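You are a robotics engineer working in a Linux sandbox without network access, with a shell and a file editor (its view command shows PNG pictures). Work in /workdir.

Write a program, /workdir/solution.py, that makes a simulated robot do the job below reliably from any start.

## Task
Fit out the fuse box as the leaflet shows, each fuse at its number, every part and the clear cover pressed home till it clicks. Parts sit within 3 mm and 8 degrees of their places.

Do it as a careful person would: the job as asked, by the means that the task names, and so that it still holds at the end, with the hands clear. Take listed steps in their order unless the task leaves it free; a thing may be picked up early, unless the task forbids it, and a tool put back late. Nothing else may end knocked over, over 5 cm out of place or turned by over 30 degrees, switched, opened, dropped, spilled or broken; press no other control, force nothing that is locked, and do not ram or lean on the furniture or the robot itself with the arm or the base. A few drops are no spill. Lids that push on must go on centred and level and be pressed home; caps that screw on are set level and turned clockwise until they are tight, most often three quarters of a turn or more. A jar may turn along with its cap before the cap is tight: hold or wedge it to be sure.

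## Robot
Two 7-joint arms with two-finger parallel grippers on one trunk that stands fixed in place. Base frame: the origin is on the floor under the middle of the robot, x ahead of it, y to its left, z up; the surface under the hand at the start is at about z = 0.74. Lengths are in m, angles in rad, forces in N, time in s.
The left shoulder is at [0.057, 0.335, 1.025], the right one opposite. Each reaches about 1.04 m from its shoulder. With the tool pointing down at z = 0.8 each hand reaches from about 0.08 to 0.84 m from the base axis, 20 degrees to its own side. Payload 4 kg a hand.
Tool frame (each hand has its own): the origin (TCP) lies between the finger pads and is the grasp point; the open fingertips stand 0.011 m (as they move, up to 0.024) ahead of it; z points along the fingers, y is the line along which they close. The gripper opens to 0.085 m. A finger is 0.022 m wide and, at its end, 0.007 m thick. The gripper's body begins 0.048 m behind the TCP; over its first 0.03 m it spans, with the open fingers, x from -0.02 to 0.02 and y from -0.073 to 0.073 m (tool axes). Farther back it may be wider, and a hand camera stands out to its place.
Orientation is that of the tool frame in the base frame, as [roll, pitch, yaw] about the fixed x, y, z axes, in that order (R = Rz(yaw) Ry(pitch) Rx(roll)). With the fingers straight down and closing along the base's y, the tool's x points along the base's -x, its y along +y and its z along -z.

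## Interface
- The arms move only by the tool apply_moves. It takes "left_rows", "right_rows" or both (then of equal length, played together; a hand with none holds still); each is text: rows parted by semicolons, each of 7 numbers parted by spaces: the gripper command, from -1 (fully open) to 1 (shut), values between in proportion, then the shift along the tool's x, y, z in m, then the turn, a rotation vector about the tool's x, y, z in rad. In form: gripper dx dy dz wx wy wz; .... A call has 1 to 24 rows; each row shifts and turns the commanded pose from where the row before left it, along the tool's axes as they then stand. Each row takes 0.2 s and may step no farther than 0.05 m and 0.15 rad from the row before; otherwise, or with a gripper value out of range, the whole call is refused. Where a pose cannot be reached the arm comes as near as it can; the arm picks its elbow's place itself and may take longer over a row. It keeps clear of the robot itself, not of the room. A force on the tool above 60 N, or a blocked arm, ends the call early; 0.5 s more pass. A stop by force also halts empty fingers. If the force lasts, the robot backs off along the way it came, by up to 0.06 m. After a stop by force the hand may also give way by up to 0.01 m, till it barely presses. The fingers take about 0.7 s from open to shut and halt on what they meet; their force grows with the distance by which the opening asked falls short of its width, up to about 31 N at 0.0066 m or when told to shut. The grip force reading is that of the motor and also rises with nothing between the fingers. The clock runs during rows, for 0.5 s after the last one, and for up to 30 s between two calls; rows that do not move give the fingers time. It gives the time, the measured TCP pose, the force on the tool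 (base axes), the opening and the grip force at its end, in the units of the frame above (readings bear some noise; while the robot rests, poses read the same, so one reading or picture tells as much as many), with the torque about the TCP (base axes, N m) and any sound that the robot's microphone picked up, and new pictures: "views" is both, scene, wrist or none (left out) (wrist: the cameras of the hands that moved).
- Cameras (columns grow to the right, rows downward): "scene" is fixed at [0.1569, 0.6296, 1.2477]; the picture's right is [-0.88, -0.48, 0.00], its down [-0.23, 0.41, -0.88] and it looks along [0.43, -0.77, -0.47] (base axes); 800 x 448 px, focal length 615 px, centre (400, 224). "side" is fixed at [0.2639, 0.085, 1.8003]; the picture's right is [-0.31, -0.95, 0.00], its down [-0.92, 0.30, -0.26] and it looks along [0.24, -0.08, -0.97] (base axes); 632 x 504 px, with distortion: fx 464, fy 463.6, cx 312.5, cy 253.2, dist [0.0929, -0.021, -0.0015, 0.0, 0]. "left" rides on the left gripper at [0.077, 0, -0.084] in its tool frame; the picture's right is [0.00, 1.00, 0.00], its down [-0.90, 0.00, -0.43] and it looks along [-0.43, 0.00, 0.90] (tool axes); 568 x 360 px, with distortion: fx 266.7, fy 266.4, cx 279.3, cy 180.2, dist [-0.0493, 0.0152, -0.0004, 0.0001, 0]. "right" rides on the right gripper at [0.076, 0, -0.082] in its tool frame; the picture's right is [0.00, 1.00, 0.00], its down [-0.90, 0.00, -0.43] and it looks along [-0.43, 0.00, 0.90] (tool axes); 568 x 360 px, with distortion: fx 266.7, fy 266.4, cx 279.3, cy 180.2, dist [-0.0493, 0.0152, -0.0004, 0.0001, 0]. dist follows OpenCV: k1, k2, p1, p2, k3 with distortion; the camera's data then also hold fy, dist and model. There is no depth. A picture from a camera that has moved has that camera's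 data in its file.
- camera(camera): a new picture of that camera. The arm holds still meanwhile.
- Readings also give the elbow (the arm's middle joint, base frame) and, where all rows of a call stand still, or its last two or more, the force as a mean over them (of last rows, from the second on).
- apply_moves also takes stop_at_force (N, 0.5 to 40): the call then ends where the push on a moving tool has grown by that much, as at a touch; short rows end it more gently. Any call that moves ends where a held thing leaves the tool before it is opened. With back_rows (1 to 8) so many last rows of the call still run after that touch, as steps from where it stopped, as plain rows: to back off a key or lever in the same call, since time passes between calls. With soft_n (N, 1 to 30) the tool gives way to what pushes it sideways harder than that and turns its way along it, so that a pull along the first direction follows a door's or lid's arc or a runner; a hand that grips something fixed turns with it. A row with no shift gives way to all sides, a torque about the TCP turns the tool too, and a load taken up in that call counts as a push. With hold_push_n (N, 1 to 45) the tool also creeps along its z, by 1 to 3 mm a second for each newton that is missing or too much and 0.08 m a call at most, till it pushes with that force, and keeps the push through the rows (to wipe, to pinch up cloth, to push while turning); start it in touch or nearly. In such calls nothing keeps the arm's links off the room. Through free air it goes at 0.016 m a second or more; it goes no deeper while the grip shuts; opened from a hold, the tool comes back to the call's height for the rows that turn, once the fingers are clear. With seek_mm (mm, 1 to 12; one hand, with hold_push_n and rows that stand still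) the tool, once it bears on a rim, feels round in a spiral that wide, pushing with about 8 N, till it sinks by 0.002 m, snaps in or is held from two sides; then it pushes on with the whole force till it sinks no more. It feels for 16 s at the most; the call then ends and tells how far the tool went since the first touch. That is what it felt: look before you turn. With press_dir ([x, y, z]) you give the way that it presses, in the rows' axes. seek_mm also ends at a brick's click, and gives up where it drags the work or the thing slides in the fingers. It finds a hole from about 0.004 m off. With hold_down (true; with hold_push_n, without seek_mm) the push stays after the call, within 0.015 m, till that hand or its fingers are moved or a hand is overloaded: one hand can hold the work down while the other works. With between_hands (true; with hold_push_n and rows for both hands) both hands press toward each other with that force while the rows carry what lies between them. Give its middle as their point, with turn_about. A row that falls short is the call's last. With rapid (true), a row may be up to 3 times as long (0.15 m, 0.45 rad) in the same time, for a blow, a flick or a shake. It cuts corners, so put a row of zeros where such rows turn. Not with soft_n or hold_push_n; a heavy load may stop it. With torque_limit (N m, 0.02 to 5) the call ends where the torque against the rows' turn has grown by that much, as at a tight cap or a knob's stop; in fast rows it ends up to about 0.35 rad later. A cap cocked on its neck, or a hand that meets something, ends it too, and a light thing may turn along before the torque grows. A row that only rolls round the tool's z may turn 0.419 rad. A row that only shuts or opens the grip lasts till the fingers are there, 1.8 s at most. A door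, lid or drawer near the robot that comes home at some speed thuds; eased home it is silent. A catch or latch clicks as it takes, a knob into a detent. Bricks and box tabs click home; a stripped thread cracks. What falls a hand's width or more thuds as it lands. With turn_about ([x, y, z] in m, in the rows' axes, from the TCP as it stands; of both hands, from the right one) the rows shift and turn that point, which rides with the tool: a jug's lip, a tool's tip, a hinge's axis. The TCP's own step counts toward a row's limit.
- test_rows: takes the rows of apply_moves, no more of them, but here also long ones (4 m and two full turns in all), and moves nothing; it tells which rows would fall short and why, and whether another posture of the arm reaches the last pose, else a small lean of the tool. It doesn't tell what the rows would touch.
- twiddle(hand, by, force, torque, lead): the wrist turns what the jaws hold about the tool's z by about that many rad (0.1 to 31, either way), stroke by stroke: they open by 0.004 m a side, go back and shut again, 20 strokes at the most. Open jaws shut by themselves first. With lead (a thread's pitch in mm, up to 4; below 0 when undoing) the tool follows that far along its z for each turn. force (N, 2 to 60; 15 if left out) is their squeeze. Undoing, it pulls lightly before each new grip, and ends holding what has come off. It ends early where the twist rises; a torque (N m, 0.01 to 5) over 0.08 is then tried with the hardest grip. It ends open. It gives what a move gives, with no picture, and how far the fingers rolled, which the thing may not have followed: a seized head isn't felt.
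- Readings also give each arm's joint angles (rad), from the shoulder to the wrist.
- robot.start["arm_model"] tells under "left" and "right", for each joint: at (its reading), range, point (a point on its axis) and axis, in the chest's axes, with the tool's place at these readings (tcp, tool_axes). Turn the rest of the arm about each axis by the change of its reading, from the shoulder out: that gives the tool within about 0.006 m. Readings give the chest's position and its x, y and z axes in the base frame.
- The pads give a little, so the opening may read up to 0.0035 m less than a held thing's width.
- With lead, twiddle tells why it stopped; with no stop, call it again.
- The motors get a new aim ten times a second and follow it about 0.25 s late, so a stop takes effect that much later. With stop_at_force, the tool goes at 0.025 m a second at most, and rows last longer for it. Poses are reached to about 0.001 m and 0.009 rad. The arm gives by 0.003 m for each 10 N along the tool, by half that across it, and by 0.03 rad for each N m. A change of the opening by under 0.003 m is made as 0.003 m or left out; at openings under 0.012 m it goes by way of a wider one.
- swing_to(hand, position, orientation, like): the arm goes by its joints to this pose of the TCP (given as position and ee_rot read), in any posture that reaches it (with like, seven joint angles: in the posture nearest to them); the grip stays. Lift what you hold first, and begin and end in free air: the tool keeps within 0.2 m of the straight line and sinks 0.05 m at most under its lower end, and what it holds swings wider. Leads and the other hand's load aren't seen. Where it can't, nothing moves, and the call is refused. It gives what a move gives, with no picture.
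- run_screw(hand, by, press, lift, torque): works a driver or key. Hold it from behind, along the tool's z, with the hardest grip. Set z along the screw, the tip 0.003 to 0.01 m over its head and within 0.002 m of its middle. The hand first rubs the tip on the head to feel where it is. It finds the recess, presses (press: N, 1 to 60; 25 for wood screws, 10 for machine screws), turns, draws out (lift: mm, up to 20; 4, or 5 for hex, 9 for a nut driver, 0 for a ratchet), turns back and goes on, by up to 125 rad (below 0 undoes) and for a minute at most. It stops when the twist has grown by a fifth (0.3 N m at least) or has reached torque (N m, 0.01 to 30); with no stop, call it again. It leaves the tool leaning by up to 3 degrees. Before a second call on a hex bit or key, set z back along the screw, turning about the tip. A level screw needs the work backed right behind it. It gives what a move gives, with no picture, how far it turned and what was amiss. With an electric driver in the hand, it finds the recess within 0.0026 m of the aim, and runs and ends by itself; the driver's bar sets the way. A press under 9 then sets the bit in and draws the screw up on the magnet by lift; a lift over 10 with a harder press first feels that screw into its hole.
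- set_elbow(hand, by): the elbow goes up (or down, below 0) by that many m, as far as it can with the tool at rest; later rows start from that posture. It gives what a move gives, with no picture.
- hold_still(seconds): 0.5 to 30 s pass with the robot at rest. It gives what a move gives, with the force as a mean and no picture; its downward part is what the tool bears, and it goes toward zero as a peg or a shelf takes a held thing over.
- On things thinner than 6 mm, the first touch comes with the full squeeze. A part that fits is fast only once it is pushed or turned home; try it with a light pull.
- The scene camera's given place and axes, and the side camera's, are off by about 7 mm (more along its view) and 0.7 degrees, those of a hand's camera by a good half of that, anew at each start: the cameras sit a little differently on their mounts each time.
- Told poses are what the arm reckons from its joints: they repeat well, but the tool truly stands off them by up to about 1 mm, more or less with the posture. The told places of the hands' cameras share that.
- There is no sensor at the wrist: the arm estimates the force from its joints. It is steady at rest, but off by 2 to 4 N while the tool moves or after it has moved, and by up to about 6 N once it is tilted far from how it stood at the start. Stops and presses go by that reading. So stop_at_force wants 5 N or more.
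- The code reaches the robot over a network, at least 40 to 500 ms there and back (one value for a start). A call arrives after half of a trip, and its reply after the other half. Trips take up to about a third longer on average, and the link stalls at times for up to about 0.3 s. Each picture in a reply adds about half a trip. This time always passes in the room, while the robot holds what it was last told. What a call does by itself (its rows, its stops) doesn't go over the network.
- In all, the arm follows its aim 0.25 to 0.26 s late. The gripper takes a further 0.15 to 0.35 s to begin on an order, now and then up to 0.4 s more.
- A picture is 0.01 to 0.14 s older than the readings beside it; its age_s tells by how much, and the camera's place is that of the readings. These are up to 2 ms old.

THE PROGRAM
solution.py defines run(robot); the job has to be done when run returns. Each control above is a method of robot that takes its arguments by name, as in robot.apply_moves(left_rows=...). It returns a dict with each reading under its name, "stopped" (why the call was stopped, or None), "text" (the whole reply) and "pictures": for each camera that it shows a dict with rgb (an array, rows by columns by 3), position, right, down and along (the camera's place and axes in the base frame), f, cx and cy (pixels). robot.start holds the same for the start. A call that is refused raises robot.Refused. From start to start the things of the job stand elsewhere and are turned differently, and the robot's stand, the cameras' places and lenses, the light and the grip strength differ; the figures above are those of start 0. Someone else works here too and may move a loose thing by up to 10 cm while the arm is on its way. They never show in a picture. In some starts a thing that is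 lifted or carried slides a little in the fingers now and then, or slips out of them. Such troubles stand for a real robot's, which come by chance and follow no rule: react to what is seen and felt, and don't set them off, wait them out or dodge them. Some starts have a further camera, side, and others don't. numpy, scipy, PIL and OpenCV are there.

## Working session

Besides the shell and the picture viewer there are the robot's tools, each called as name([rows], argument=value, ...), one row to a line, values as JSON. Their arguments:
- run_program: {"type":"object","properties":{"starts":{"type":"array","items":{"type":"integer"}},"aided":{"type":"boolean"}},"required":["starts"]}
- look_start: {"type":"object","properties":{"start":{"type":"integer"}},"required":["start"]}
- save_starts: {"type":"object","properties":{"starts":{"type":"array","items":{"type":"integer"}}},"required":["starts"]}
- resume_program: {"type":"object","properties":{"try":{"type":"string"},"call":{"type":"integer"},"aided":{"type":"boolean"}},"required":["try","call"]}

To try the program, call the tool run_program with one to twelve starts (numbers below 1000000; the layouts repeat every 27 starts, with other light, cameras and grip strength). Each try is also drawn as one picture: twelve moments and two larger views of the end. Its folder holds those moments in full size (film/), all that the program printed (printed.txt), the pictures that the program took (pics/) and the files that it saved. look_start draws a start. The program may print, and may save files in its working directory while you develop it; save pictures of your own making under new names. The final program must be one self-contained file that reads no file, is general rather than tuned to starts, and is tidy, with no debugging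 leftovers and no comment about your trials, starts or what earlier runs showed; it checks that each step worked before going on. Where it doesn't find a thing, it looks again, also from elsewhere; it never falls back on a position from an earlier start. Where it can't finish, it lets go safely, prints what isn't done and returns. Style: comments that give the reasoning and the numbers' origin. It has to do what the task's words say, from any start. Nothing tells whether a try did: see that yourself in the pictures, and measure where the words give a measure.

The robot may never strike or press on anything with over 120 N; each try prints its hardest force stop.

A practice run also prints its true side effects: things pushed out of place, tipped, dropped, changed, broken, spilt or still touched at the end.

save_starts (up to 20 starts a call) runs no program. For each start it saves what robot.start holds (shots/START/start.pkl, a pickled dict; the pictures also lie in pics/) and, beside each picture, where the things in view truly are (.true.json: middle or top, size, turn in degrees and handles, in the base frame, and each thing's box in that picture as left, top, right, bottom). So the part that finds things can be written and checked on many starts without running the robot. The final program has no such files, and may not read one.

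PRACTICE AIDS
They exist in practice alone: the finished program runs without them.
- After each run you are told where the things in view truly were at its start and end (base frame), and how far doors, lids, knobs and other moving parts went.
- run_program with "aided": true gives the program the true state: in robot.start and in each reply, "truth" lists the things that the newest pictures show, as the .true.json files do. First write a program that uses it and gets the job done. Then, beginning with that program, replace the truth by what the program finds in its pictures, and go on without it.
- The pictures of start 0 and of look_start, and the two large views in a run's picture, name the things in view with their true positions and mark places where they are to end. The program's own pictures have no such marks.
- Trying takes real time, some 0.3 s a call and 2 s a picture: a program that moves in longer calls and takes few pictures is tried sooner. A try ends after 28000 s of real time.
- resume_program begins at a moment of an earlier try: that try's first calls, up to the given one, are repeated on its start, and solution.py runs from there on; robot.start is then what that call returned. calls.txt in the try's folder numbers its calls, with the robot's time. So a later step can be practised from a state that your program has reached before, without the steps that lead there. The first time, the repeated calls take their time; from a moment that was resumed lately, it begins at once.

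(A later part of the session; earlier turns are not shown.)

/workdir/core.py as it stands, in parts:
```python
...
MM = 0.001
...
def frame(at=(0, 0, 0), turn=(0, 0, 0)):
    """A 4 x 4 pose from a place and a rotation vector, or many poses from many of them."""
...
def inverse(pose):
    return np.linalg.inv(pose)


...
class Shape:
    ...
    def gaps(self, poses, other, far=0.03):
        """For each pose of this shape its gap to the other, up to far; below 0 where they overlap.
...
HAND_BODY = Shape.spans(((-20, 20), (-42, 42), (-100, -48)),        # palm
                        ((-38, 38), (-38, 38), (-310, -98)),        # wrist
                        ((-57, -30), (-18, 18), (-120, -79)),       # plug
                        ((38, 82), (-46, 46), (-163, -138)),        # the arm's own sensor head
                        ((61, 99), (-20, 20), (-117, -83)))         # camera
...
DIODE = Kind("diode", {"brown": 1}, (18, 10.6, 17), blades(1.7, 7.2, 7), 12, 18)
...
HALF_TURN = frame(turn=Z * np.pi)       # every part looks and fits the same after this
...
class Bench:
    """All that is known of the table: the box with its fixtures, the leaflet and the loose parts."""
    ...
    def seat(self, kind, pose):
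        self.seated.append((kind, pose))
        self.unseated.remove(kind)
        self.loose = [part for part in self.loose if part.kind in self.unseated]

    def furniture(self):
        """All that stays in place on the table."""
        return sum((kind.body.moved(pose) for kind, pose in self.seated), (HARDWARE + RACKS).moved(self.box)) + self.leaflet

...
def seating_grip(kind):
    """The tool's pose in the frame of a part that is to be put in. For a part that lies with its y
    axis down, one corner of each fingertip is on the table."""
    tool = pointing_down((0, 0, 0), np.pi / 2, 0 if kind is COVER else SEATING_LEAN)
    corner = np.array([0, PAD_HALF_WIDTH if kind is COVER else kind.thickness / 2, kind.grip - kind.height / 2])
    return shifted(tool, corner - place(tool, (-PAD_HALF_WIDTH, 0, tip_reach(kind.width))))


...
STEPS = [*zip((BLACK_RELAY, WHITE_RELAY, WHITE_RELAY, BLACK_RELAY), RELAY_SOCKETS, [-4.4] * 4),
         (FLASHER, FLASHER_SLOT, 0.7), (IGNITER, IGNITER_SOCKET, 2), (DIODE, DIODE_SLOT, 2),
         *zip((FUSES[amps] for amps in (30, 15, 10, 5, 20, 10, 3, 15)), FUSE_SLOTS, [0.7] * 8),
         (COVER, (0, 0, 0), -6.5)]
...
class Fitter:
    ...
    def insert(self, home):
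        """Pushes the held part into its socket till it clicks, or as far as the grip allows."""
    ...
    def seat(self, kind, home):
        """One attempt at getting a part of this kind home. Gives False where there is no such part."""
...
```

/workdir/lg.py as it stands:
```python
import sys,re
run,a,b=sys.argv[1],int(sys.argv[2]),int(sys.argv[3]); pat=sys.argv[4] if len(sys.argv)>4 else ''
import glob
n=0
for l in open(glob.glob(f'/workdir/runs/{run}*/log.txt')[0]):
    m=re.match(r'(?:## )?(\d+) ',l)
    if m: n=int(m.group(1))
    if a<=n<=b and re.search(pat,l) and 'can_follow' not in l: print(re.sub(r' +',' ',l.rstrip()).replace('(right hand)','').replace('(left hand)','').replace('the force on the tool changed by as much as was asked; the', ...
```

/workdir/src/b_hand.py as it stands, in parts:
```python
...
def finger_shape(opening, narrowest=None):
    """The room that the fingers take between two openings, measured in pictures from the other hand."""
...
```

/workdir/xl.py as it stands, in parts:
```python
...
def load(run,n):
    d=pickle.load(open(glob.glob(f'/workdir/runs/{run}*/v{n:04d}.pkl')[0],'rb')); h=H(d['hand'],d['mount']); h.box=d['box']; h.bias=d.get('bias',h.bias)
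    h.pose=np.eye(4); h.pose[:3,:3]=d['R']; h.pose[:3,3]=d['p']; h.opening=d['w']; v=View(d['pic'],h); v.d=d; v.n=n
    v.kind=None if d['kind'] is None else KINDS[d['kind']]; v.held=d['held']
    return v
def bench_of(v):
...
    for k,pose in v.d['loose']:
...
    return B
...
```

```bash
cd /workdir && grep -B3 -h -E "slipped|left the tool|blocked" runs/034_start{55,56,60,61,62,63,64,68,74,77,80}/log.txt | grep -E "^##|left the tool|blocked|w[0-9]\.[0-9]" | sed 's/  */ /g' | cut -c1-170 | head -80
```

```text
178 313s persist/fetch/take r 1 [ 682.4 -201.4 778.9] w0.0 F [ 0. 0. -1.] in row 1 (right hand): the held thing left the tool; the commanded pose is now the 
## 178 t=313 cpu=63 real=512 white relay: the right arm stopped: stopped in row 1 (right hand): the held thing left the tool; the commanded pose is now the measured one
904 1516s persist/fetch/take/draw_up l 13 28 [541.2 297.9 807.5] w0.0 F [1. 0. 1.] in row 5 (left hand): the held thing left the tool; the commanded pose is now the 
## 904 t=1516 cpu=143 real=2253 red 10 A fuse: it slipped out of the fingers
924 1548s persist/fetch/take/draw_up l 13 28 [544.2 298.5 805.7] w0.0 F [-0. 0. -0.] in row 8 (left hand): the held thing left the tool; the commanded pose is now the 
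## 924 t=1548 cpu=146 real=2288 red 10 A fuse: it slipped out of the fingers
944 1581s persist/fetch/take/draw_up l 13 28 [536.6 300. 807.8] w0.0 F [ 0. 2. -0.] in row 7 (left hand): the held thing left the tool; the commanded pose is now the 
## 944 t=1581 cpu=149 real=2318 red 10 A fuse: it slipped out of the fingers
966 1619s persist/fetch/take/draw_up l 13 28 [542.5 299.4 811.5] w0.0 F [-0. 1. 1.] in row 12 (left hand): the held thing left the tool; the commanded pose is now the 
## 966 t=1619 cpu=151 real=2352 red 10 A fuse: it slipped out of the fingers
565 880s persist/insert/first_reached r 22 [ 432.3 -202.6 834.4] w0.0 F [2. 0. 2.] foot [-114.8 -66.2 37.3] in row 20 (right hand): the held thing left the tool; the comm
## 565 t=880 cpu=98 real=1306 diode: it slipped out of the fingers
579 898s persist/fetch/lay_down/first_reached r 13 [459.7 -90.1 805.4] w0.0 F [1. 1. 3.] in row 4 (right hand): the held thing left the tool; the commanded pose is now th
## 579 t=898 cpu=99 real=1331 diode: it slipped out of the fingers
687 1065s persist/insert r 1 [ 547.2 -231. 815.6] w0.0 F [-0. 1. 1.] foot [ 0.3 -96.4 17.2] in row 1 (right hand): the held thing left the tool; the commanded pose is now
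## 687 t=1065 cpu=102 real=1582 diode: it slipped out of the fingers
921 1411s persist/fetch/lay_down/first_reached r 24 [711.4 -42.1 871.1] w0.0 F [0. 2. 0.] in row 4 (right hand): the held thing left the tool; the commanded pose is now t
## 921 t=1411 cpu=124 real=2093 red 10 A fuse: it slipped out of the fingers
1045 1608s persist/insert/first_reached r 22 [417.5 -57.4 820.9] w0.0 F [0. 1. 0.] foot [-126.3 83.4 27.6] in row 11 (right hand): the held thing left the tool; the comma
## 1045 t=1608 cpu=137 real=2323 orange 5 A fuse: it slipped out of the fingers
1303 1992s persist/insert r 4 [ 436.4 -193.7 835.4] w0.0 F [0. 1. 1.] foot [-110.6 -56.6 37.8] in row 4 (right hand): the held thing left the tool; the commanded pose is 
## 1303 t=1992 cpu=147 real=2782 blue 15 A fuse: it slipped out of the fingers
161 258s persist/fetch/take/draw_up/rise r 2 [ 448. -172.3 809.2] w0.0 F [-2. 0. 2.] in row 2 (right hand): the held thing left the tool; the commanded pose is now the 
## 161 t=258 cpu=52 real=477 white relay: it slipped out of the fingers
363 570s persist/fetch/lay_down/first_reached r 19 [ 655.8 -278.6 829.3] w0.0 F [-3. 1. 1.] in row 6 (right hand): the held thing left the tool; the commanded pose is now
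## 363 t=570 cpu=91 real=929 flasher: it slipped out of the fingers
## 544 t=838 cpu=109 real=1337 diode: it does not go in
546 843s persist/lay_down/first_reached r 22 [404.5 19.7 799.7] w0.0 F [-1. -1. -1.] in row 18 (right hand): the held thing left the tool; the commanded pose is now th [-
## 546 t=843 cpu=109 real=1343 diode: it slipped out of the fingers
866 1328s persist/fetch/lay_down/first_reached l 13 [650.4 167.6 833.2] w0.0 F [-2. -0. 3.] in row 4 (left hand): the held thing left the tool; the commanded pose is now 
## 866 t=1328 cpu=121 real=2074 purple 3 A fuse: it slipped out of the fingers
947 1443s persist/insert/first_reached r 3 [457.4 -40.5 834.3] w19.7 F [ 0. 2. -1.] foot [-87.8 -54.8 36.7] in row 3 (right hand): the arm was blocked; the commanded pose
## 947 t=1443 cpu=125 real=2240 blue 15 A fuse: the right arm stopped: stopped in row 3 (right hand): the arm was blocked; the commanded pose is now the measured one
107 174s persist/fetch/lay_down/first_reached r 18 [448. 48.1 801.6] w0.0 F [-1. -1. -1.] in row 18 (right hand): the held thing left the tool; the commanded pose is now 
## 107 t=174 cpu=40 real=341 black relay: it slipped out of the fingers
417 709s persist/insert/first_reached r 22 [448.7 -93.3 828.3] w0.0 F [ 4. -2. -3.] foot [-139.2 -3.4 35.3] in row 12 (right hand): the held thing left the tool; the comm
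## 417 t=709 cpu=91 real=1063 igniter: it slipped out of the fingers
770 1324s persist/fetch/lay_down/first_reached l 8 [466.3 97.1 803.9] w0.0 F [1. 0. 1.] in row 4 (left hand): the held thing left the tool; the commanded pose is now the 
## 770 t=1324 cpu=110 real=1946 blue 15 A fuse: it slipped out of the fingers
885 1511s persist/insert r 3 [596.4 -62.4 807.5] w0.0 F [ 5. -1. -1.] foot [-1. 24.6 10.6] in row 3 (right hand): the held thing left the tool; the commanded pose is now 
## 885 t=1511 cpu=119 real=2204 red 10 A fuse: it slipped out of the fingers
1093 1836s persist/insert/first_reached r 21 [444.4 -12.6 814.9] w0.0 F [ 2. 1. -4.] foot [-152.9 78.7 22.4] in row 7 (right hand): the held thing left the tool; the comm
## 1093 t=1836 cpu=131 real=2548 purple 3 A fuse: it slipped out of the fingers
## 544 t=906 cpu=91 real=1346 diode: it does not go in
546 908s persist/lay_down/first_reached r 22 [478.1 -59.8 826.5] w0.0 F [-2. 3. -2.] in row 6 (right hand): the held thing left the tool; the commanded pose is now the [ 
## 546 t=908 cpu=91 real=1350 diode: it slipped out of the fingers
873 1420s persist/insert/first_reached r 22 [442.6 41. 813.3] w0.0 F [-4. 4. -2.] foot [-157. 33. 21.7] in row 6 (right hand): the held thing left the tool; the commanded
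## 873 t=1420 cpu=111 real=2095 red 10 A fuse: it slipped out of the fingers
948 1542s persist/fetch/lay_down l 1 [426.9 69.4 791. ] w0.0 F [ 2. -0. 1.] in row 1 (left hand): the held thing left the tool; the commanded pose is now the 
## 948 t=1542 cpu=116 real=2253 orange 5 A fuse: it slipped out of the fingers
268 418s persist/fetch/lay_down/first_reached r 22 [ 372.4 -197. 806.3] w0.0 F [-2. -1. 0.] in row 4 (right hand): the held thing left the tool; the commanded pose is now
## 268 t=418 cpu=65 real=657 black relay: it slipped out of the fingers
532 819s persist/insert/first_reached r 24 [497.7 20.2 834. ] w0.0 F [-2. 0. 2.] foot [-49.4 50.2 34. ] in row 24 (right hand): the held thing left the tool; the commande
## 532 t=819 cpu=92 real=1266 green 30 A fuse: it slipped out of the fingers
602 921s persist/pick/take/draw_up/rise r 2 [377.3 21.3 797.1] w19.5 F [-2. 0. 2.] in row 2 (right hand): the arm was blocked; the commanded pose is now the measured 
## 602 t=921 cpu=95 real=1420 blue 15 A fuse: the right arm stopped: stopped in row 2 (right hand): the arm was blocked; the commanded pose is now the measured one
603 922s persist/draw_up r 1 14 [386.7 14.3 805.5] w19.5 F [-2. -0. 3.] in row 1 (right hand): the arm was blocked (upper arm on something outside); the c 
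604 924s persist/draw_up r 13 20 [395.6 4.7 837.2] w19.5 F [-3. -0. 3.] in row 7 (right hand): the arm was blocked (upper arm on something outside); the c 
821 1250s persist/fetch/take/draw_up l 13 28 [541. 188. 809.5] w0.0 F [ 2. 2. -2.] in row 13 (left hand): the held thing left the tool; the commanded pose is now the 
## 821 t=1250 cpu=114 real=1921 yellow 20 A fuse: it slipped out of the fingers
1066 1597s persist/insert/first_reached r 22 [431. -78.1 830.7] w0.0 F [-3. 0. 1.] foot [-113.7 -40.7 34.7] in row 20 (right hand): the held thing left the tool; the comm
## 1066 t=1597 cpu=138 real=2378 blue 15 A fuse: it slipped out of the fingers
690 1162s persist/insert/first_reached r 22 [407.8 48.9 813.4] w0.0 F [1. 2. 2.] foot [-137.2 -58.8 22. ] in row 6 (right hand): the held thing left the tool; the command
## 690 t=1162 cpu=120 real=1734 red 10 A fuse: it slipped out of the fingers
720 1205s persist/pick/take/draw_up/rise r 2 [395.2 22.3 806.9] w0.0 F [0. 1. 0.] in row 2 (right hand): the held thing left the tool; the commanded pose is now the 
## 720 t=1205 cpu=122 real=1792 red 10 A fuse: it slipped out of the fingers
835 1391s persist/fetch/lay_down/first_reached l 24 [394.9 169.6 803.8] w0.0 F [-1. 0. -0.] in row 15 (left hand): the held thing left the tool; the commanded pose is now
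## 835 t=1391 cpu=127 real=2049 yellow 20 A fuse: it slipped out of the fingers
960 1587s persist/insert/first_reached r 19 [517.9 72.7 834.2] w0.0 F [ 0. 1. -1.] foot [-32.2 -43.3 36.1] in row 8 (right hand): the held thing left the tool; the comman
## 960 t=1587 cpu=132 real=2275 purple 3 A fuse: it slipped out of the fingers
```

```bash
cd /workdir && python lg.py 034_start77 630 665 | cut -c1-190; echo; for s in 55 56 74 80; do grep -B7 -h -E "does not lie" runs/034_start$s/log.txt | grep -E "^ |^##" | sed 's/  */ /g' | cut -c1-150; done
```

```text
633 965s persist/insert/first_reached/park r 24 [ 422.1 -428.3 976.4] w19.5 F [-2. 1. 0.] foot [-124.4 -412.3 173.4] [-1.1 1.1 -1.9 1.8 0.9 1.6 0.6]
634 967s persist/insert/first_reached/park r 4 [ 419.7 -500.2 1000.6] w19.5 F [-1. 0. 1.] foot [-128.3 -485.8 197.7] [-1.3 0.9 -1.8 1.7 0.9 1.6 0.3]
635 971s persist/insert/first_reached/park r swing_to [ 420.3 -500.3 1000.3] w19.5 F [-0. 0. -1.] foot [-128. -485.8 197.4] [-0.7 0.3 -0.3 1.7 0.1 1.2 1.1]
637 975s persist/insert/first_reached r 17 [547.2 5.1 835.3] w19.5 F [-1. 0. 2.] foot [ 1.2 41.1 38.5] [ 0.3 0.8 -0.1 1.6 -0.7 0.7 -1.4]
638 976s persist/insert r 3 [545.7 3.9 808.3] w19.5 F [-2. 0. 3.] foot [-0.3 39.7 11.4]
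639 977s persist/insert r 1 [545.6 3.9 808.3] w19.5 F [-2. 1. 3.] foot [-0.4 39.7 11.4]
640 979s persist/insert/push r 6 7 [545.9 3.8 806.3] w19.5 F [-3. -0. 7.] foot [-0.1 39.7 9.4]
641 981s persist/insert/push r 6 14 [545.8 3.5 800.3] w19.5 F [-2. 1. 11.] foot [-0.1 39.7 3.6] heard: snap
642 982s persist/let_go r 1 [545.7 3.4 800.1] w28.2 F [-2. -0. 2.]
643 984s persist/let_go/rise r 2 [545.7 4.1 816.2] w28.2 F [-2. -0. 1.]
644 985s persist/press r 4 [546.1 23.4 834.5] w0.0 F [-0. 0. 1.]
645 986s persist/press r 1 [545.9 22.5 815.4] w0.0 F [-1. -0. -2.]
646 988s persist/press/push r 6 16 [544.8 21.8 808. ] w0.0 F [-2. -2. 16.]
647 989s persist/press/rise r 2 [544.5 21.3 848.8] w0.0 F [-2. 0. -0.]
## 647 t=989 cpu=96 real=1527 blue 15 A fuse is home
 grips left 16 1.1 axis 0 off 0 lean 0 tilt 0 open 32 tiplow 741.0 aside 0 0.1s
## 647 t=989 cpu=96 real=1527 red 10 A fuse: no hand can get at it
649 993s persist/locate/inspect/view_from/park r 17 [ 419.6 -499.5 1001.1] w0.0 F [-1. 3. 1.] [-1. 0.3 -0.8 1.7 0.2 1.2 1. ]
650 995s persist/locate/inspect/view_from/park r swing_to [ 420.3 -499.7 1000.2] w0.0 F [-2. -0. -0.] [-0.7 0.3 -0.4 1.7 0.1 1.2 1.1]
652 999s persist/locate/inspect/view_from l 13 [682.7 21.9 807.1] w85.1 F [ 1. -0. 0.]
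653 persist/locate/inspect/view_from look
655 1002s persist/locate/inspect/view_from l 9 [718.9 73.1 822.6] w85.1 F [ 1. 0. -1.]
656 persist/locate/inspect/view_from look
658 1004s persist/locate/inspect/view_from l 6 [709. 69.9 823.5] w85.1 F [ 0. 2. -1.]
659 persist/locate/inspect/view_from look
 inspected red 10 A fuse -> red 10 A fuse [717. 59.9 742.7] flat head -139 cant 0 q 0.89 cr 0
 grips left 16 1.1 axis 0 off 0 lean 0 tilt 0 open 32 tiplow 741.0 aside 0 0.1s
661 1009s persist/fetch/appr/park l 12 [ 422.2 499.9 1000.8] w32.0 F [ 0. -0. -2.] [-0.7 0.3 -0.3 1.7 0.1 1.2 -0.4]
## 661 t=1009 cpu=98 real=1557 red 10 A fuse: no hand can get at it
663 1013s persist/locate/inspect/view_from l 13 [683.6 24.7 807.2] w85.1 F [ 0. -2. -0.]
664 persist/locate/inspect/view_from look

 new white relay [398.6 -13.1 747.5] flat head 180 cant 0 q 0.90 cr 0
 grips right 16 1.0 axis 0 off 0 lean 0 tilt 0 open 34 tiplow 741.2 aside -0 0.2s
 track False white relay [398.1 -16.4 747.5] flat head 179 cant 0 q 0.90 cr 0 moved [-0.5 -3.4 0. ] 0.5
## 208 t=394 cpu=56 real=609 white relay: it does not lie as was thought
 new igniter [398.2 -46.3 752. ] flat head 179 cant 0 q 0.90 cr 0
 grips right 16 1.0 axis 0 off 0 lean 0 tilt 0 open 65 tiplow 745.1 aside 0 0.1s
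 track False igniter [397.3 -48.1 752. ] flat head 179 cant 0 q 0.90 cr 0 moved [-0.9 -1.8 0. ] 0.1
## 372 t=710 cpu=81 real=1049 igniter: it does not lie as was thought
 new white relay [427.1 65.6 747.6] flat head 178 cant 0 q 0.88 cr 0
 grips right 16 1.0 axis 0 off 0 lean 0 tilt 0 open 34 tiplow 741.3 aside 0 0.1s
 track False white relay [426.7 62.7 747.6] flat head 180 cant 0 q 0.88 cr 0 moved [-0.3 -2.9 0. ] 1.9
## 213 t=426 cpu=51 real=618 white relay: it does not lie as was thought
## 349 t=697 cpu=73 real=987 flasher is home
 track False igniter [ 455.6 -140.8 752.1] flat head -12 cant 0 q 0.85 cr 0 moved [ 0.1 -2.8 0. ] 0.3
## 355 t=706 cpu=73 real=1000 igniter: it does not lie as was thought
 new white relay [407.1 95.6 747.8] flat head 180 cant 0 q 0.91 cr 0
 new black relay [237. 32.2 747.9] flat head 180 cant 0 q 0.90 cr 0
 grips right 16 1.0 axis 0 off 0 lean 0 tilt 0 open 34 tiplow 741.5 aside 0 0.2s
 track False white relay [407.1 92.5 747.8] flat head -180 cant 0 q 0.91 cr 0 moved [ 0.1 -3.1 0. ] 0.6
## 213 t=378 cpu=66 real=574 white relay: it does not lie as was thought
## 248 t=441 cpu=74 real=658 white relay is home
 grips right 16 1.0 axis 0 off 0 lean 0 tilt -0 open 34 tiplow 741.5 aside 0 0.3s
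 track False black relay [235.4 22.6 747.9] flat head 176 cant 0 q 0.90 cr 0 moved [-1.6 -9.6 0. ] 3.6
## 252 t=448 cpu=74 real=668 black relay: it does not lie as was thought
 new igniter [386.9 62.5 752.3] flat head 180 cant 0 q 0.92 cr 0
 grips right 16 1.0 axis 0 off 0 lean 0 tilt 0 open 65 tiplow 745.4 aside -0 0.2s
 track False igniter [387.2 62.4 752.3] flat head 180 cant 0 q 0.92 cr 0 moved [ 0.3 -0.1 0. ] 0.1
## 389 t=680 cpu=93 real=997 igniter: it does not lie as was thought
 grips right 16 1.0 axis 0 off 0 lean 0 tilt 0 open 34 tiplow 740.4 aside 0 0.2s
 track False white relay [396.4 41.1 746.7] flat head 180 cant 0 q 0.92 cr 0 moved [ 0.2 -2.2 -0. ] 0.9
## 174 t=302 cpu=49 real=486 white relay: it does not lie as was thought
 new white relay [395.9 41.3 746.7] flat head -23 cant 0 q 0.81 cr 0
 grips right 16 1.0 axis 0 off 0 lean 0 tilt 0 open 34 tiplow 740.4 aside 0 0.1s
 track False white relay [397.7 41.2 746.7] flat head -0 cant 0 q 0.81 cr 0 moved [ 1.9 -0.1 -0. ] 23.1
## 239 t=416 cpu=68 real=640 white relay: it does not lie as was thought
 new igniter [397.4 71.7 751.2] flat head 180 cant 0 q 0.91 cr 0
 grips right 16 1.0 axis 0 off 0 lean 0 tilt 0 open 65 tiplow 744.2 aside 0 0.2s
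 track False igniter [397.9 72. 751.2] flat head 180 cant 0 q 0.91 cr 0 moved [ 0.5 0.3 -0. ] 0.2
## 427 t=747 cpu=106 real=1137 igniter: it does not lie as was thought
```

```bash
cd /workdir && python lg.py 034_start74 445 484 | cut -c1-150; echo; python lg.py 034_start55 425 460 "insert|press|##"| cut -c1-150; cat tmp/k7.py; cat xl.py
```

```text
445 779s persist/pick r 2 [406.8 42.6 767.4] w30.4 F [-1. 1. 3.]
446 781s persist/pick/touch_down r 6 6 [406.8 42.5 761.2] w30.4 F [ 1. -0. 7.]
447 782s persist/pick/take r 1 [407.5 42.4 761.7] w18.4 F [-0. 0. 8.]
448 784s persist/pick/take/draw_up r 1 14 [406.1 42.1 769.8] w18.4 F [-2. 2. 0.]
449 785s persist/pick/take/draw_up/rise r 2 [405.8 42.4 806.1] w18.4 F [-2. 1. 0.]
451 791s persist/insert/first_reached r 22 [487.5 -82.4 837.4] w18.4 F [-1. -1. 1.] foot [-108.9 -98.5 38.5] [-0.2 0.7 -0.6 1.9 -0.3 0.5 -1.6]
452 persist/insert look
454 793s persist/insert/first_reached r 3 [596.6 -82.5 837.3] w18.4 F [-0. -1. 0.] foot [ 0.2 -98.1 38.5] [-0.1 0.9 -0.5 1.5 -0.2 0.8 -1.6]
455 794s persist/insert r 3 [595.5 -82.2 812. ] w18.4 F [-2. -0. -0.] foot [ -1. -98.1 13. ]
456 796s persist/insert r 1 [596.2 -82.8 811.6] w18.4 F [-1. -1. -0.] foot [ -0.2 -98.5 12.7]
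457 798s persist/insert/push r 6 7 [596.6 -81.6 806.7] w18.4 F [0. 0. 7.] foot [ 0.3 -97.3 7.9]
458 800s persist/insert/push r 6 18 [596.8 -81.9 804.7] w18.4 F [ 1. -1. 19.] foot [ 0.7 -97.5 5.9]
459 803s persist/insert/wiggle/push r 13 18 [596.7 -81.8 804.6] w18.4 F [ 0. -1. 18.] foot [ 0.7 -97.5 5.7]
460 806s persist/insert/wiggle/push r 13 25.2 [596.5 -81.7 804.2] w18.4 F [-0. -1. 28.] foot [ 0.7 -97.5 5.3]
461 808s persist/insert/rise r 2 [596.5 -82.6 816.4] w18.4 F [-0. 0. 1.] foot [ 0. -98.3 17.5]
462 809s persist/insert r 1 [596.1 -83.5 811.8] w18.4 F [-2. 0. 2.] foot [ -0.2 -99.2 12.9]
463 810s persist/insert r 1 [596. -83.3 811.7] w18.4 F [-2. 0. 2.] foot [ -0.3 -99. 12.8]
464 812s persist/insert/push r 6 7 [597.1 -84.2 807.9] w18.4 F [-1. 0. 8.] foot [ 0.6 -99.8 9.1]
465 814s persist/insert/push r 6 18 [597. -84.5 807.8] w18.4 F [-2. -1. 19.] foot [ 0.7 -99.9 9.1]
466 817s persist/insert/wiggle/push r 13 18 [597. -84.5 807.7] w18.4 F [-3. -1. 20.] foot [ 0.7 -99.9 9. ]
467 818s persist/insert/rise r 2 [596.5 -83.3 815.8] w18.4 F [-1. 0. 1.] foot [ 0. -99. 16.9]
468 820s persist/insert r 1 [598. -81.5 811.6] w18.4 F [ 1. -0. -0.] foot [ 1.5 -97.2 12.7]
469 821s persist/insert r 1 [596. -81.5 811.4] w18.4 F [ 0. -1. 1.] foot [ -0.3 -97.4 12.4]
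470 823s persist/insert/push r 6 7 [597.2 -81.8 806.9] w18.4 F [-0. -2. 6.] foot [ 1. -97.6 8. ]
471 825s persist/insert/push r 6 18 [596.6 -81.9 804.7] w18.4 F [-3. -1. 19.] foot [ 0.6 -97.6 5.8]
472 828s persist/insert/wiggle/push r 13 18 [596.7 -81.8 804.6] w18.4 F [-3. -1. 20.] foot [ 0.6 -97.6 5.7]
473 832s persist/insert/wiggle/push r 13 25.2 [596.6 -81.8 804.4] w18.4 F [-1. -0. 27.] foot [ 0.6 -97.6 5.5]
474 833s persist/insert/rise r 2 [596. -81.9 814.8] w18.4 F [-2. 1. 1.] foot [ -0.5 -97.8 15.8]
475 834s persist/insert r 1 [594.9 -81.3 812. ] w18.4 F [-1. 2. 3.] foot [ -1.6 -97. 13.2]
476 835s persist/insert r 1 [595. -81.5 810.9] w18.4 F [-0. 2. 1.] foot [ -1.5 -97.4 11.9]
477 837s persist/insert/push r 6 7 [595. -82.1 806.2] w18.4 F [-2. -2. 6.] foot [ -1.4 -97.9 7.3]
478 839s persist/insert/push r 6 18 [596. -82. 804.7] w18.4 F [-2. -1. 19.] foot [ -0. -97.8 5.8]
479 842s persist/insert/wiggle/push r 13 18 [596. -81.9 804.5] w18.4 F [-2. -0. 18.] foot [ 0. -97.8 5.5]
480 846s persist/insert/wiggle/push r 13 25.2 [595.9 -82. 804.2] w18.4 F [-2. -0. 27.] foot [ 0.2 -98. 5.2]
481 847s persist/insert/rise r 2 [595. -81.9 815. ] w18.4 F [-1. -1. -1.] foot [ -1.4 -97.8 16.1]
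482 849s persist/insert r 4 [487. -81.4 837. ] w18.4 F [ 0. 0. -0.] foot [-109.5 -97.4 38.1]
## 482 t=849 cpu=97 real=1239 diode: it does not go in
484 855s persist/lay_down/first_reached r 22 [426.5 43.5 793.1] w18.4 F [-1. -1. -0.] [-0.2 1.2 -0.8 2. -1.7 0.4 -3.1]

435 827s persist/insert/first_reached r 22 [ 437.5 -133.1 837.7] w18.4 F [ 2. -0. 1.] foot [-110.1 -99.2 39.1] [-0.1 0.6 -0.3 2.1 -0.7 0.5 -1.1]
436 persist/insert look
438 829s persist/insert/first_reached r 3 [ 547.5 -132.7 836.8] w18.4 F [1. 0. 0.] foot [ -0.4 -98.3 38.1] [-0. 0.7 -0.2 1.7 -0.6 0.8 -1.2]
439 831s persist/insert r 3 [ 546.9 -131.8 811.1] w18.4 F [ 2. -1. 2.] foot [ -0.9 -97.5 12.3]
440 832s persist/insert r 1 [ 548. -133.3 811.7] w18.4 F [ 2. -0. 1.] foot [ 0.1 -98.6 13.1]
441 834s persist/insert/push r 6 7 [ 548.1 -133.4 807.6] w18.4 F [ 2. -1. 6.] foot [ 0.3 -98.7 9.1]
442 836s persist/insert/push r 6 18 [ 548.3 -133.7 805.6] w18.4 F [ 2. -1. 19.] foot [ 0.7 -99. 7.1]
443 840s persist/insert/wiggle/push r 13 18 [ 548.3 -133.6 805.4] w18.4 F [ 0. -1. 20.] foot [ 0.8 -98.9 6.8]
444 843s persist/insert/wiggle/push r 13 25.2 [ 548.3 -133.5 805.1] w18.4 F [ 2. 0. 25.] foot [ 0.9 -98.9 6.5]
445 845s persist/insert/rise r 2 [ 547.7 -132.7 818.2] w18.4 F [ 2. -1. -0.] foot [ -0.2 -98.1 19.6]
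446 846s persist/insert r 1 [ 549.6 -133.5 811. ] w18.4 F [ 2. -1. 0.] foot [ 1.9 -98.9 12.4]
447 847s persist/insert r 1 [ 548.6 -133.5 811.4] w18.4 F [ 2. -1. -0.] foot [ 0.8 -99.1 12.7]
448 849s persist/insert/push r 6 7 [ 548.9 -133.2 807.4] w18.4 F [ 2. -0. 6.] foot [ 1.1 -98.7 8.8]
449 851s persist/insert/push r 6 18 [ 548.8 -133.3 805.4] w18.4 F [ 2. 0. 19.] foot [ 1.3 -98.8 6.7]
450 854s persist/insert/wiggle/push r 13 18 [ 548.7 -133.2 805.2] w18.4 F [ 2. 0. 19.] foot [ 1.3 -98.8 6.5]
451 858s persist/insert/wiggle/push r 13 25.2 [ 548.9 -132.8 804.4] w18.4 F [ 3. 1. 24.] foot [ 1.6 -98.6 5.6]
452 859s persist/insert/rise r 2 [ 549. -133.7 817.5] w18.4 F [ 2. -1. 0.] foot [ 1.1 -99.4 18.7]
453 860s persist/insert r 1 [ 547.5 -130.3 811.7] w18.4 F [ 2. -1. 1.] foot [ -0.3 -95.7 13.1]
454 862s persist/insert r 1 [ 546.9 -131.7 810.9] w18.4 F [ 2. -1. 1.] foot [ -0.9 -97.1 12.3]
455 864s persist/insert/push r 6 7 [ 547.8 -132. 807.3] w18.4 F [ 0. -2. 7.] foot [ 0. -97.4 8.7]
456 866s persist/insert/push r 6 18 [ 547.9 -131.8 803.6] w18.4 F [ 2. -1. 18.] foot [ 0.5 -97.5 4.8] heard: snap
459 871s persist/press r 4 [ 547.7 -116. 839.7] w0.0 F [ 1. -0. 1.]
460 872s persist/press r 1 [ 547.7 -115.9 820.1] w0.0 F [ 1. -1. 2.]
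import sys; sys.path.insert(0,'/workdir')
from xl import *
import collections
def slide(view,kind,pose):
    across=view.tool[:3,1]; up=pose[:3,2]; near=np.cross(up,across); near*=np.sign(near@(view.eye-pose[:3,3]))
    slides=np.arange(-10,10,.2)*MM
    pts=np.array([pose[:3,3]+across*x*kind.width+near*y*kind.thickness/2+up*z*kind.height/2 for y,z in ((1,-1),(1,1),(-1,1)) for x in np.linspace(-.2,.2,7)])
    px=view.pixels(pts+slides[:,None,None]*up)
    ch=(view.colours(px+(0,1))-view.colours(px-(0,1))); ch=np.log(view.colours(px+(0,1))+15)-np.log(view.colours(px-(0,1))+15)
    st=np.linalg.norm(np.median(ch.reshape(len(slides),3,7,3),2),axis=-1)
    sc=np.sqrt(st).sum(1)
    return slides[sc.argmax()],sc.max()
R=collections.defaultdict(list); ims=[]
for s in range(1,9):
    run=f'027_start{s}'; ns=looks(run,'insert'); L=open(f'/workdir/runs/{run}/log.txt').read()
    first=[n for n in ns if f'\n{n-1} ' in L and 'first_reached' in L.split(f'\n{n-1} ')[1][:40]]; seen=collections.Counter()
    for n in first:
      for j,n in enumerate((n,ns[min(ns.index(n)+1,len(ns)-1)])):
        v=load(run,n); k=v.kind; seen[k,j]+=1
        if seen[k,j]>2 or k is COVER: continue
        P=v.tool@v.held; sh,q=slide(v,k,P); Q=P@frame(Z*sh)
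        t=truth_near(v,P[:3,3]); e=lambda P:(np.array(t['centre'])-place(P,-Z*k.pin_length/2))*1e3
        key=k.name.split()[-1] if 'fuse' in k.name else k.name
        R[key,j].append(np.r_[e(P)[1:],e(Q)[2],sh*1e3,q])
        if abs(e(Q)[2]-1)>2.2: ims.append(lab(crop(v,P[:3,3],75,2,[k.shape.moved(Q)]),f'{s}:{n} {sh*1e3:.1f}'))
for k,r in sorted(R.items()):
    r=np.array(r); print(k,len(r),'mean',r.mean(0),' std ',r.std(0),' min',r.min(0)[2:],' max',r.max(0)[2:])
print(len(ims)); save('tmp/a.png',tile(ims[:10],5))
# experiment helpers on top of core
from core import *
import pickle,time,os,glob,json
np.set_printoptions(suppress=True,precision=2,linewidth=170)
def shot(h,tag):
    pic=h.robot.camera(camera=h.name)['pictures'][h.name]
    pickle.dump(dict(pic=pic,p=h.pose[:3,3],R=h.pose[:3,:3],w=h.opening,hand=h.name),open(tag+'.pkl','wb'))
    return View(pic,h)
class H:
    def __init__(s,name='right',mount=None): s.name=name; s.bias=np.zeros(3); s.mount=np.zeros(6) if mount is None else np.array(mount,float)
def mk(f,hs):
    d=pickle.load(open(f,'rb')); h=hs[d['hand']] if isinstance(hs,dict) else hs
    h.pose=np.eye(4); h.pose[:3,:3]=d['R']; h.pose[:3,3]=d['p']; h.opening=d['w']; v=View(d['pic'],h); v.file=f; return v
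def truth(s):
    T={}
    for f in glob.glob(f'/workdir/shots/{s}/pics/*.true.json'):
        for t in json.load(open(f))['things']: T[(t['name'],tuple(t['centre']))]=t
    return list(T.values())
def start_no(): return int(os.getcwd().split('start')[-1])
def save(name,rgb,sc=1,gam=1):
    im=(255*(np.clip(rgb,0,255)/255)**gam).astype(np.uint8)
    if sc!=1: im=cv2.resize(im,None,fx=sc,fy=sc,interpolation=cv2.INTER_CUBIC if sc>1 else cv2.INTER_AREA)
    cv2.imwrite(name,im[...,::-1])
def tile(ims,cols):
    h=max(i.shape[0] for i in ims); w=max(i.shape[1] for i in ims)
    ims=[cv2.copyMakeBorder(i,0,h-i.shape[0],0,w-i.shape[1],0) for i in ims]
    while len(ims)%cols: ims.append(np.zeros_like(ims[0]))
    return np.vstack([np.hstack(ims[i:i+cols]) for i in range(0,len(ims),cols)])
def rundir(s): return glob.glob(f'/workdir/runs/02[45]_start{s}')[0]
def hands(s):
    C=pickle.load(open('/workdir/tmp/cal.pkl','rb')); hs={}
    for n in('left','right'):
        m,b=C.get((s,n),(None,C[s,'right' if (s,'right') in C else 'left'][1])); hs[n]=H(n,m); hs[n].box=b
    return hs
def views(s,pat='*'):
    hs=hands(s); return [mk(f,hs) for f in sorted(glob.glob(f'{rundir(s)}/{pat}.pkl'))]
SS=[1,2,6,7,9,11,14,15,20,23,26]
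def draw(im,v,shape,col=(0,255,0),sc=1,off=(0,0)):
    C=shape.corners().reshape(-1,8,3)
    for c in C:
        if (place(inverse(v.pose),c)[:,2]<.02).any(): continue
        for a in range(8):
            for b in (1,2,4):
                if not a&b:
                    p=(v.pixels(np.linspace(c[a],c[a|b],6))-off+.5)*sc-.5
                    if np.abs(p).max()<3000: cv2.polylines(im,[np.int32(p*16)],False,col,1,cv2.LINE_AA,4)
def crop(v,at,r,sc,shapes=(),gam=.7):
    u=np.round(v.pixels(np.array(at))).astype(int); u=np.clip(u,0,v.size); im=cv2.copyMakeBorder(v.rgb,r,r,r,r,0)[u[1]:u[1]+2*r,u[0]:u[0]+2*r]
    im=np.uint8(np.clip(cv2.resize(255*(im/255)**gam,None,fx=sc,fy=sc,interpolation=cv2.INTER_CUBIC),0,255))
    for s,c in zip(shapes,[(0,255,0),(255,0,255),(0,255,255)]): draw(im,v,s,c,sc,u-r)
    return im
PAL=dict(wood=(225,215,190),black=(0,0,0),grey=(120,120,120),white=(255,255,255),green=(0,200,0),blue=(0,80,255),purple=(170,0,220),red=(255,0,0),brown=(120,50,0),orange=(255,140,0),yellow=(255,255,0))
def classmap(v): return sum(m[...,None]*np.float32(PAL[k]) for k,m in v.materials.items())
def kind_of(t):
    n=t['name'].split(); return next(k for k in KINDS if k.name.split()[-1]==n[-1] and (n[-1] not in('fuse','relay') or k.name.split()[0]==n[0]))
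def ctr(p): return place(p.pose,-Z*p.kind.pin_length/2)
RN={id(None):'free',id(FLAT):'flat',id(UPRIGHT):'up',id(HEAD_DOWN):'down',id(ON_EDGE):'edge'}
def load(run,n):
    d=pickle.load(open(glob.glob(f'/workdir/runs/{run}*/v{n:04d}.pkl')[0],'rb')); h=H(d['hand'],d['mount']); h.box=d['box']; h.bias=d.get('bias',h.bias)
    h.pose=np.eye(4); h.pose[:3,:3]=d['R']; h.pose[:3,3]=d['p']; h.opening=d['w']; v=View(d['pic'],h); v.d=d; v.n=n
    v.kind=None if d['kind'] is None else KINDS[d['kind']]; v.held=d['held']
    return v
def bench_of(v):
    B=Bench(v.hand.box,[k for k,_,_ in STEPS]); B.seated=[(KINDS[k],p if 'bias' in v.d else B.box@p) for k,p in v.d['seated']]; B.leaflet=Shape(*v.d['leaflet'])
    for k,pose in v.d['loose']:
        p=Part.__new__(Part); p.kind=KINDS[k]; p.pose=pose; p.inspected=False; p.area=p.score=1e-4; p.quality=.8; p.rest=None; B.loose.append(p)
    return B
def looks(run,pat):
    import re
    return [int(l.split()[0]) for l in open(glob.glob(f'/workdir/runs/{run}*/log.txt')[0]) if re.search(pat+r'\S* look',l)]
def lab(im,t): cv2.putText(im,str(t),(2,12),0,.4,(255,255,0)); return im
def truth_near(v,at):
    T=v.d['truth']; T=T['things'] if isinstance(T,dict) else T
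    return min(T,key=lambda q:np.linalg.norm(q['centre']-np.array(at)))
```

```bash
cd /workdir && cat > tmp/m1.py <<'EOF'
import sys; sys.path.insert(0,'/workdir')
from xl import *
box=frame((.547,0,.771)); B=Bench(box,[k for k,_,_ in STEPS])
for kind,socket,foot in STEPS:
    home=box@frame(np.array(socket)*MM+Z*(foot*MM+kind.height/2))
    out=[]
    for pose in (home,home@HALF_TURN):
        tool=pose@seating_grip(kind)
        out.append((round(tool[1,0],2),*[round(float(s.gaps(tool,B.furniture())[0])*1e3,1) for s in (finger_shape(kind.width),finger_shape(kind.width+8*MM,kind.width),HAND_BODY)]))
    print(kind.name,out); B.seat(kind,home)
v=load('034_start74',452); B=bench_of(v)
print(inverse(seating_grip(DIODE))*1e3,v.held*1e3)
EOF
python tmp/m1.py; python - <<'EOF'
import pickle,numpy as np
np.set_printoptions(suppress=True,precision=3,linewidth=170)
s=pickle.load(open('/workdir/shots/0/start.pkl','rb'))
m=s['arm_model']; print(m.keys()); 
for k,v in m['right'].items(): print(k,v)
EOF
```

```text
black relay [(np.float64(-0.87), 2.6, 2.6, 30.0), (np.float64(0.87), 2.6, 2.6, 30.0)]
white relay [(np.float64(-0.87), 2.6, 2.6, 30.0), (np.float64(0.87), 2.6, 2.6, 30.0)]
white relay [(np.float64(-0.87), 2.6, 2.6, 30.0), (np.float64(0.87), 2.6, 2.6, 30.0)]
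black relay [(np.float64(-0.87), 2.6, 2.6, 30.0), (np.float64(0.87), 2.6, 2.6, 30.0)]
flasher [(np.float64(-0.87), 9.7, 9.7, 30.0), (np.float64(0.87), 9.7, 9.7, 30.0)]
igniter [(np.float64(-0.87), 11.0, 11.0, 30.0), (np.float64(0.87), 11.0, 11.0, 30.0)]
diode [(np.float64(-0.87), -7.5, -7.5, 18.7), (np.float64(0.87), 5.3, 5.3, 30.0)]
green 30 A fuse [(np.float64(-0.87), 0.2, 0.2, 30.0), (np.float64(0.87), 4.1, 4.1, 30.0)]
blue 15 A fuse [(np.float64(-0.87), 0.2, 0.2, 27.5), (np.float64(0.87), -0.0, -0.0, 30.0)]
red 10 A fuse [(np.float64(-0.87), 0.2, 0.2, 13.6), (np.float64(0.87), -0.0, -0.0, 30.0)]
orange 5 A fuse [(np.float64(-0.87), 0.2, 0.2, 6.7), (np.float64(0.87), -0.0, -0.0, 30.0)]
yellow 20 A fuse [(np.float64(-0.87), 0.2, 0.2, 6.7), (np.float64(0.87), -0.0, -0.0, 30.0)]
red 10 A fuse [(np.float64(-0.87), 0.2, 0.2, 11.8), (np.float64(0.87), -0.0, -0.0, 30.0)]
purple 3 A fuse [(np.float64(-0.87), 0.2, 0.2, 19.8), (np.float64(0.87), -0.0, -0.0, 30.0)]
blue 15 A fuse [(np.float64(-0.87), 4.1, 4.1, 23.3), (np.float64(0.87), -0.0, -0.0, 30.0)]
cover [(np.float64(-1.0), 5.7, 5.7, 30.0), (np.float64(1.0), 5.7, 5.7, 30.0)]
[[   -0.    -866.03  -500.      -4.66]
 [-1000.       0.      -0.      -0.  ]
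 [    0.     500.    -866.03    24.78]
 [    0.       0.       0.    1000.  ]] [[   0.    869.41 -494.09   -4.78]
 [1000.     -0.      0.      0.  ]
 [   0.   -494.09 -869.41   24.62]
 [   0.      0.      0.   1000.  ]]
dict_keys(['left', 'right'])
at [-0.31748, 0.50946, -0.9608, 1.36223, 0.41364, 1.47777, 2.5227]
range [[-3.05433, 3.05433], [-2.19911, 2.19911], [-3.05433, 3.05433], [0.03491, 2.53073], [-3.05433, 3.05433], [-2.04204, 2.04204], [-3.05433, 3.05433]]
point [[0.06, -0.33, -0.1284], [0.0583, -0.3351, 0.0], [0.1538, -0.3732, 0.1837], [0.2481, -0.4003, 0.3699], [0.414, -0.2751, 0.3531], [0.4998, -0.2138, 0.3433], [0.4998, -0.2136, 0.1759]]
axis [[0.0, 0.0, 1.0], [0.3122, 0.95, 0.0], [-0.4633, 0.1523, -0.873], [-0.5009, 0.7676, 0.3998], [-0.8111, -0.5775, 0.0926], [-0.58, 0.8146, -0.0004], [-0.0005, 0.0001, 1.0]]
slides [False, False, False, False, False, False, False]
tcp [0.4998, -0.2137, 0.0338]
tool_axes [[-1.0, 0.0002, -0.0005], [0.0002, 1.0, -0.0001], [0.0005, -0.0001, -1.0]]
```

```bash
cd /workdir && head -c 1500 runs/034_start58/calls.txt; echo; ls runs/034_start58 | grep -v pkl; cat runs/034_start*/log.txt | grep -oE "\[ ?-?[0-9.]+ +-?[0-9.]+ +-?[0-9.]+ +-?[0-9.]+ +-?[0-9.]+ +-?[0-9.]+ +-?[0-9.]+ ?\]" | tr -d '[]' > tmp/j.txt; python - <<'EOF'
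import numpy as np
J=np.loadtxt('/workdir/tmp/j.txt'); print(len(J))
for k in range(7): print(k,np.percentile(J[:,k],[0,1,5,25,50,75,95,99,100]))
print((J[:,1]>1.3).sum(),(J[:,1]>1.6).sum()); print(J[J[:,1]>1.5][:40])
EOF
```

```text
1 0.1 s test_rows
2 0.2 s test_rows
3 5.6 s apply_moves
4 6.8 s apply_moves
5 6.8 s test_rows
6 11.6 s apply_moves
7 13.3 s swing_to
8 13.4 s test_rows
9 16.9 s apply_moves
10 16.9 s camera
11 19.0 s test_rows
12 22.9 s apply_moves
13 23.0 s camera
14 23.1 s test_rows
15 24.6 s apply_moves
16 24.7 s camera
17 24.9 s test_rows
18 27.6 s apply_moves
19 27.7 s camera
20 27.9 s test_rows
21 29.1 s apply_moves
22 29.2 s camera
23 29.3 s test_rows
24 32.5 s apply_moves
25 32.6 s camera
26 32.7 s test_rows
27 34.4 s apply_moves
28 34.5 s camera
29 34.7 s test_rows
30 37.6 s apply_moves
31 37.7 s camera
32 40.6 s test_rows
33 44.6 s apply_moves
34 57.1 s swing_to
35 57.2 s test_rows
36 60.0 s apply_moves
37 60.1 s camera
38 60.2 s test_rows
39 61.6 s apply_moves
40 61.6 s camera
41 61.8 s test_rows
42 64.7 s apply_moves
43 64.8 s camera
44 64.9 s test_rows
45 66.4 s apply_moves
46 66.5 s camera
47 66.7 s test_rows
48 69.6 s apply_moves
49 69.7 s camera
50 69.8 s test_rows
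51 71.6 s apply_moves
52 71.7 s camera
53 71.8 s test_rows
54 74.6 s apply_moves
55 74.7 s camera
56 77.3 s test_rows
57 82.3 s apply_moves
58 82.4 s camera
59 82.5 s test_rows
60 83.9 s apply_moves
61 84.0 s camera
62 84.1 s test_rows
63 84.2 s test_rows
64 89.6 s apply_moves
65 94.0 s apply_moves
66 94.1 s camera
67 94.2 s test_rows
68 95.6 s apply_moves
69 95.7 s camera
70 95.8 s test_rows
71 98.6 s apply_moves
72 98.7 s camera
73 98.8 s test_rows
74 102.8 s apply_moves
75 115.3 s swing_to
76 115.4 s test_rows
77
calls.txt
film
film.png
log.txt
pics
printed.txt
solution.py
1794
0 [-1.3   -1.3   -0.935 -0.6   -0.     0.5    1.1    1.4    1.7  ]
1 [0.2 0.3 0.3 0.5 0.8 1.  1.4 1.6 2. ]
2 [-2.1 -1.7 -1.4 -0.7 -0.2  0.3  1.2  1.8  1.9]
3 [0.4 0.6 1.  1.6 1.7 1.9 2.2 2.2 2.3]
4 [-2.9 -2.1 -1.1 -0.4  0.1  0.7  2.5  2.7  3.1]
5 [-2.1  -1.7  -1.4   0.1   0.85  1.2   1.4   1.7   2.1 ]
6 [-3.1 -3.  -2.4 -1.2  0.   1.1  2.3  3.1  3.1]
218 17
[[-1.   1.9 -1.5  2.2  1.4  0.7  0.6]
 [-0.4  1.8 -2.1  2.   1.6  1.6  3.1]
 [-0.4  1.8 -2.1  2.   1.6  1.6  3.1]
 [-0.7  2.  -1.6  2.2 -1.3 -0.8 -3.1]
 [-0.4  1.8 -1.4  2.2 -0.8 -0.6  2.6]
 [-0.8  1.6 -1.2  2.2  1.1  0.3  0.8]
 [-0.8  1.6 -1.2  2.1  1.   0.3  0.9]
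 [-0.8  1.6 -1.8  1.7 -1.9 -1.4  0.7]
 [-0.6  1.7 -1.3  2.2 -1.2 -0.4  3. ]
 [-0.6  1.6 -1.2  2.2  2.   0.2 -0.2]
 [-0.6  1.7 -1.4  2.2  1.8  0.5  0. ]
 [-0.3  1.6 -1.8  1.9  1.5  1.3  3.1]
 [-0.3  1.7 -1.9  2.   1.6  1.4  3.1]
 [-0.3  1.7 -2.   1.9  1.6  1.5  3.1]
 [-0.6  1.9 -1.5  2.2  1.8  0.7  0. ]
 [-0.7  1.8 -1.4  2.2  1.6  0.6  0.3]
 [-0.6  1.7 -1.3  2.1  1.5  0.3  0.3]
 [-0.7  1.6 -1.2  2.1 -1.8 -0.2 -2.7]
 [-0.4  1.6 -1.8  1.4 -1.8 -1.3  0.5]
 [ 1.4  1.7  1.5  1.  -0.7  1.9 -1.9]
 [-0.8  1.6 -1.2  2.2  1.4  0.3  0.5]
 [-0.3  1.7 -1.9  1.9  1.6  1.4  3.1]
 [-0.8  1.9 -1.5  2.2  1.6  0.7  0.3]
 [-0.7  1.8 -1.4  2.2 -1.4 -0.6 -3.1]
 [-0.2  1.7 -1.9  1.9  1.6  1.4  3.1]]
```

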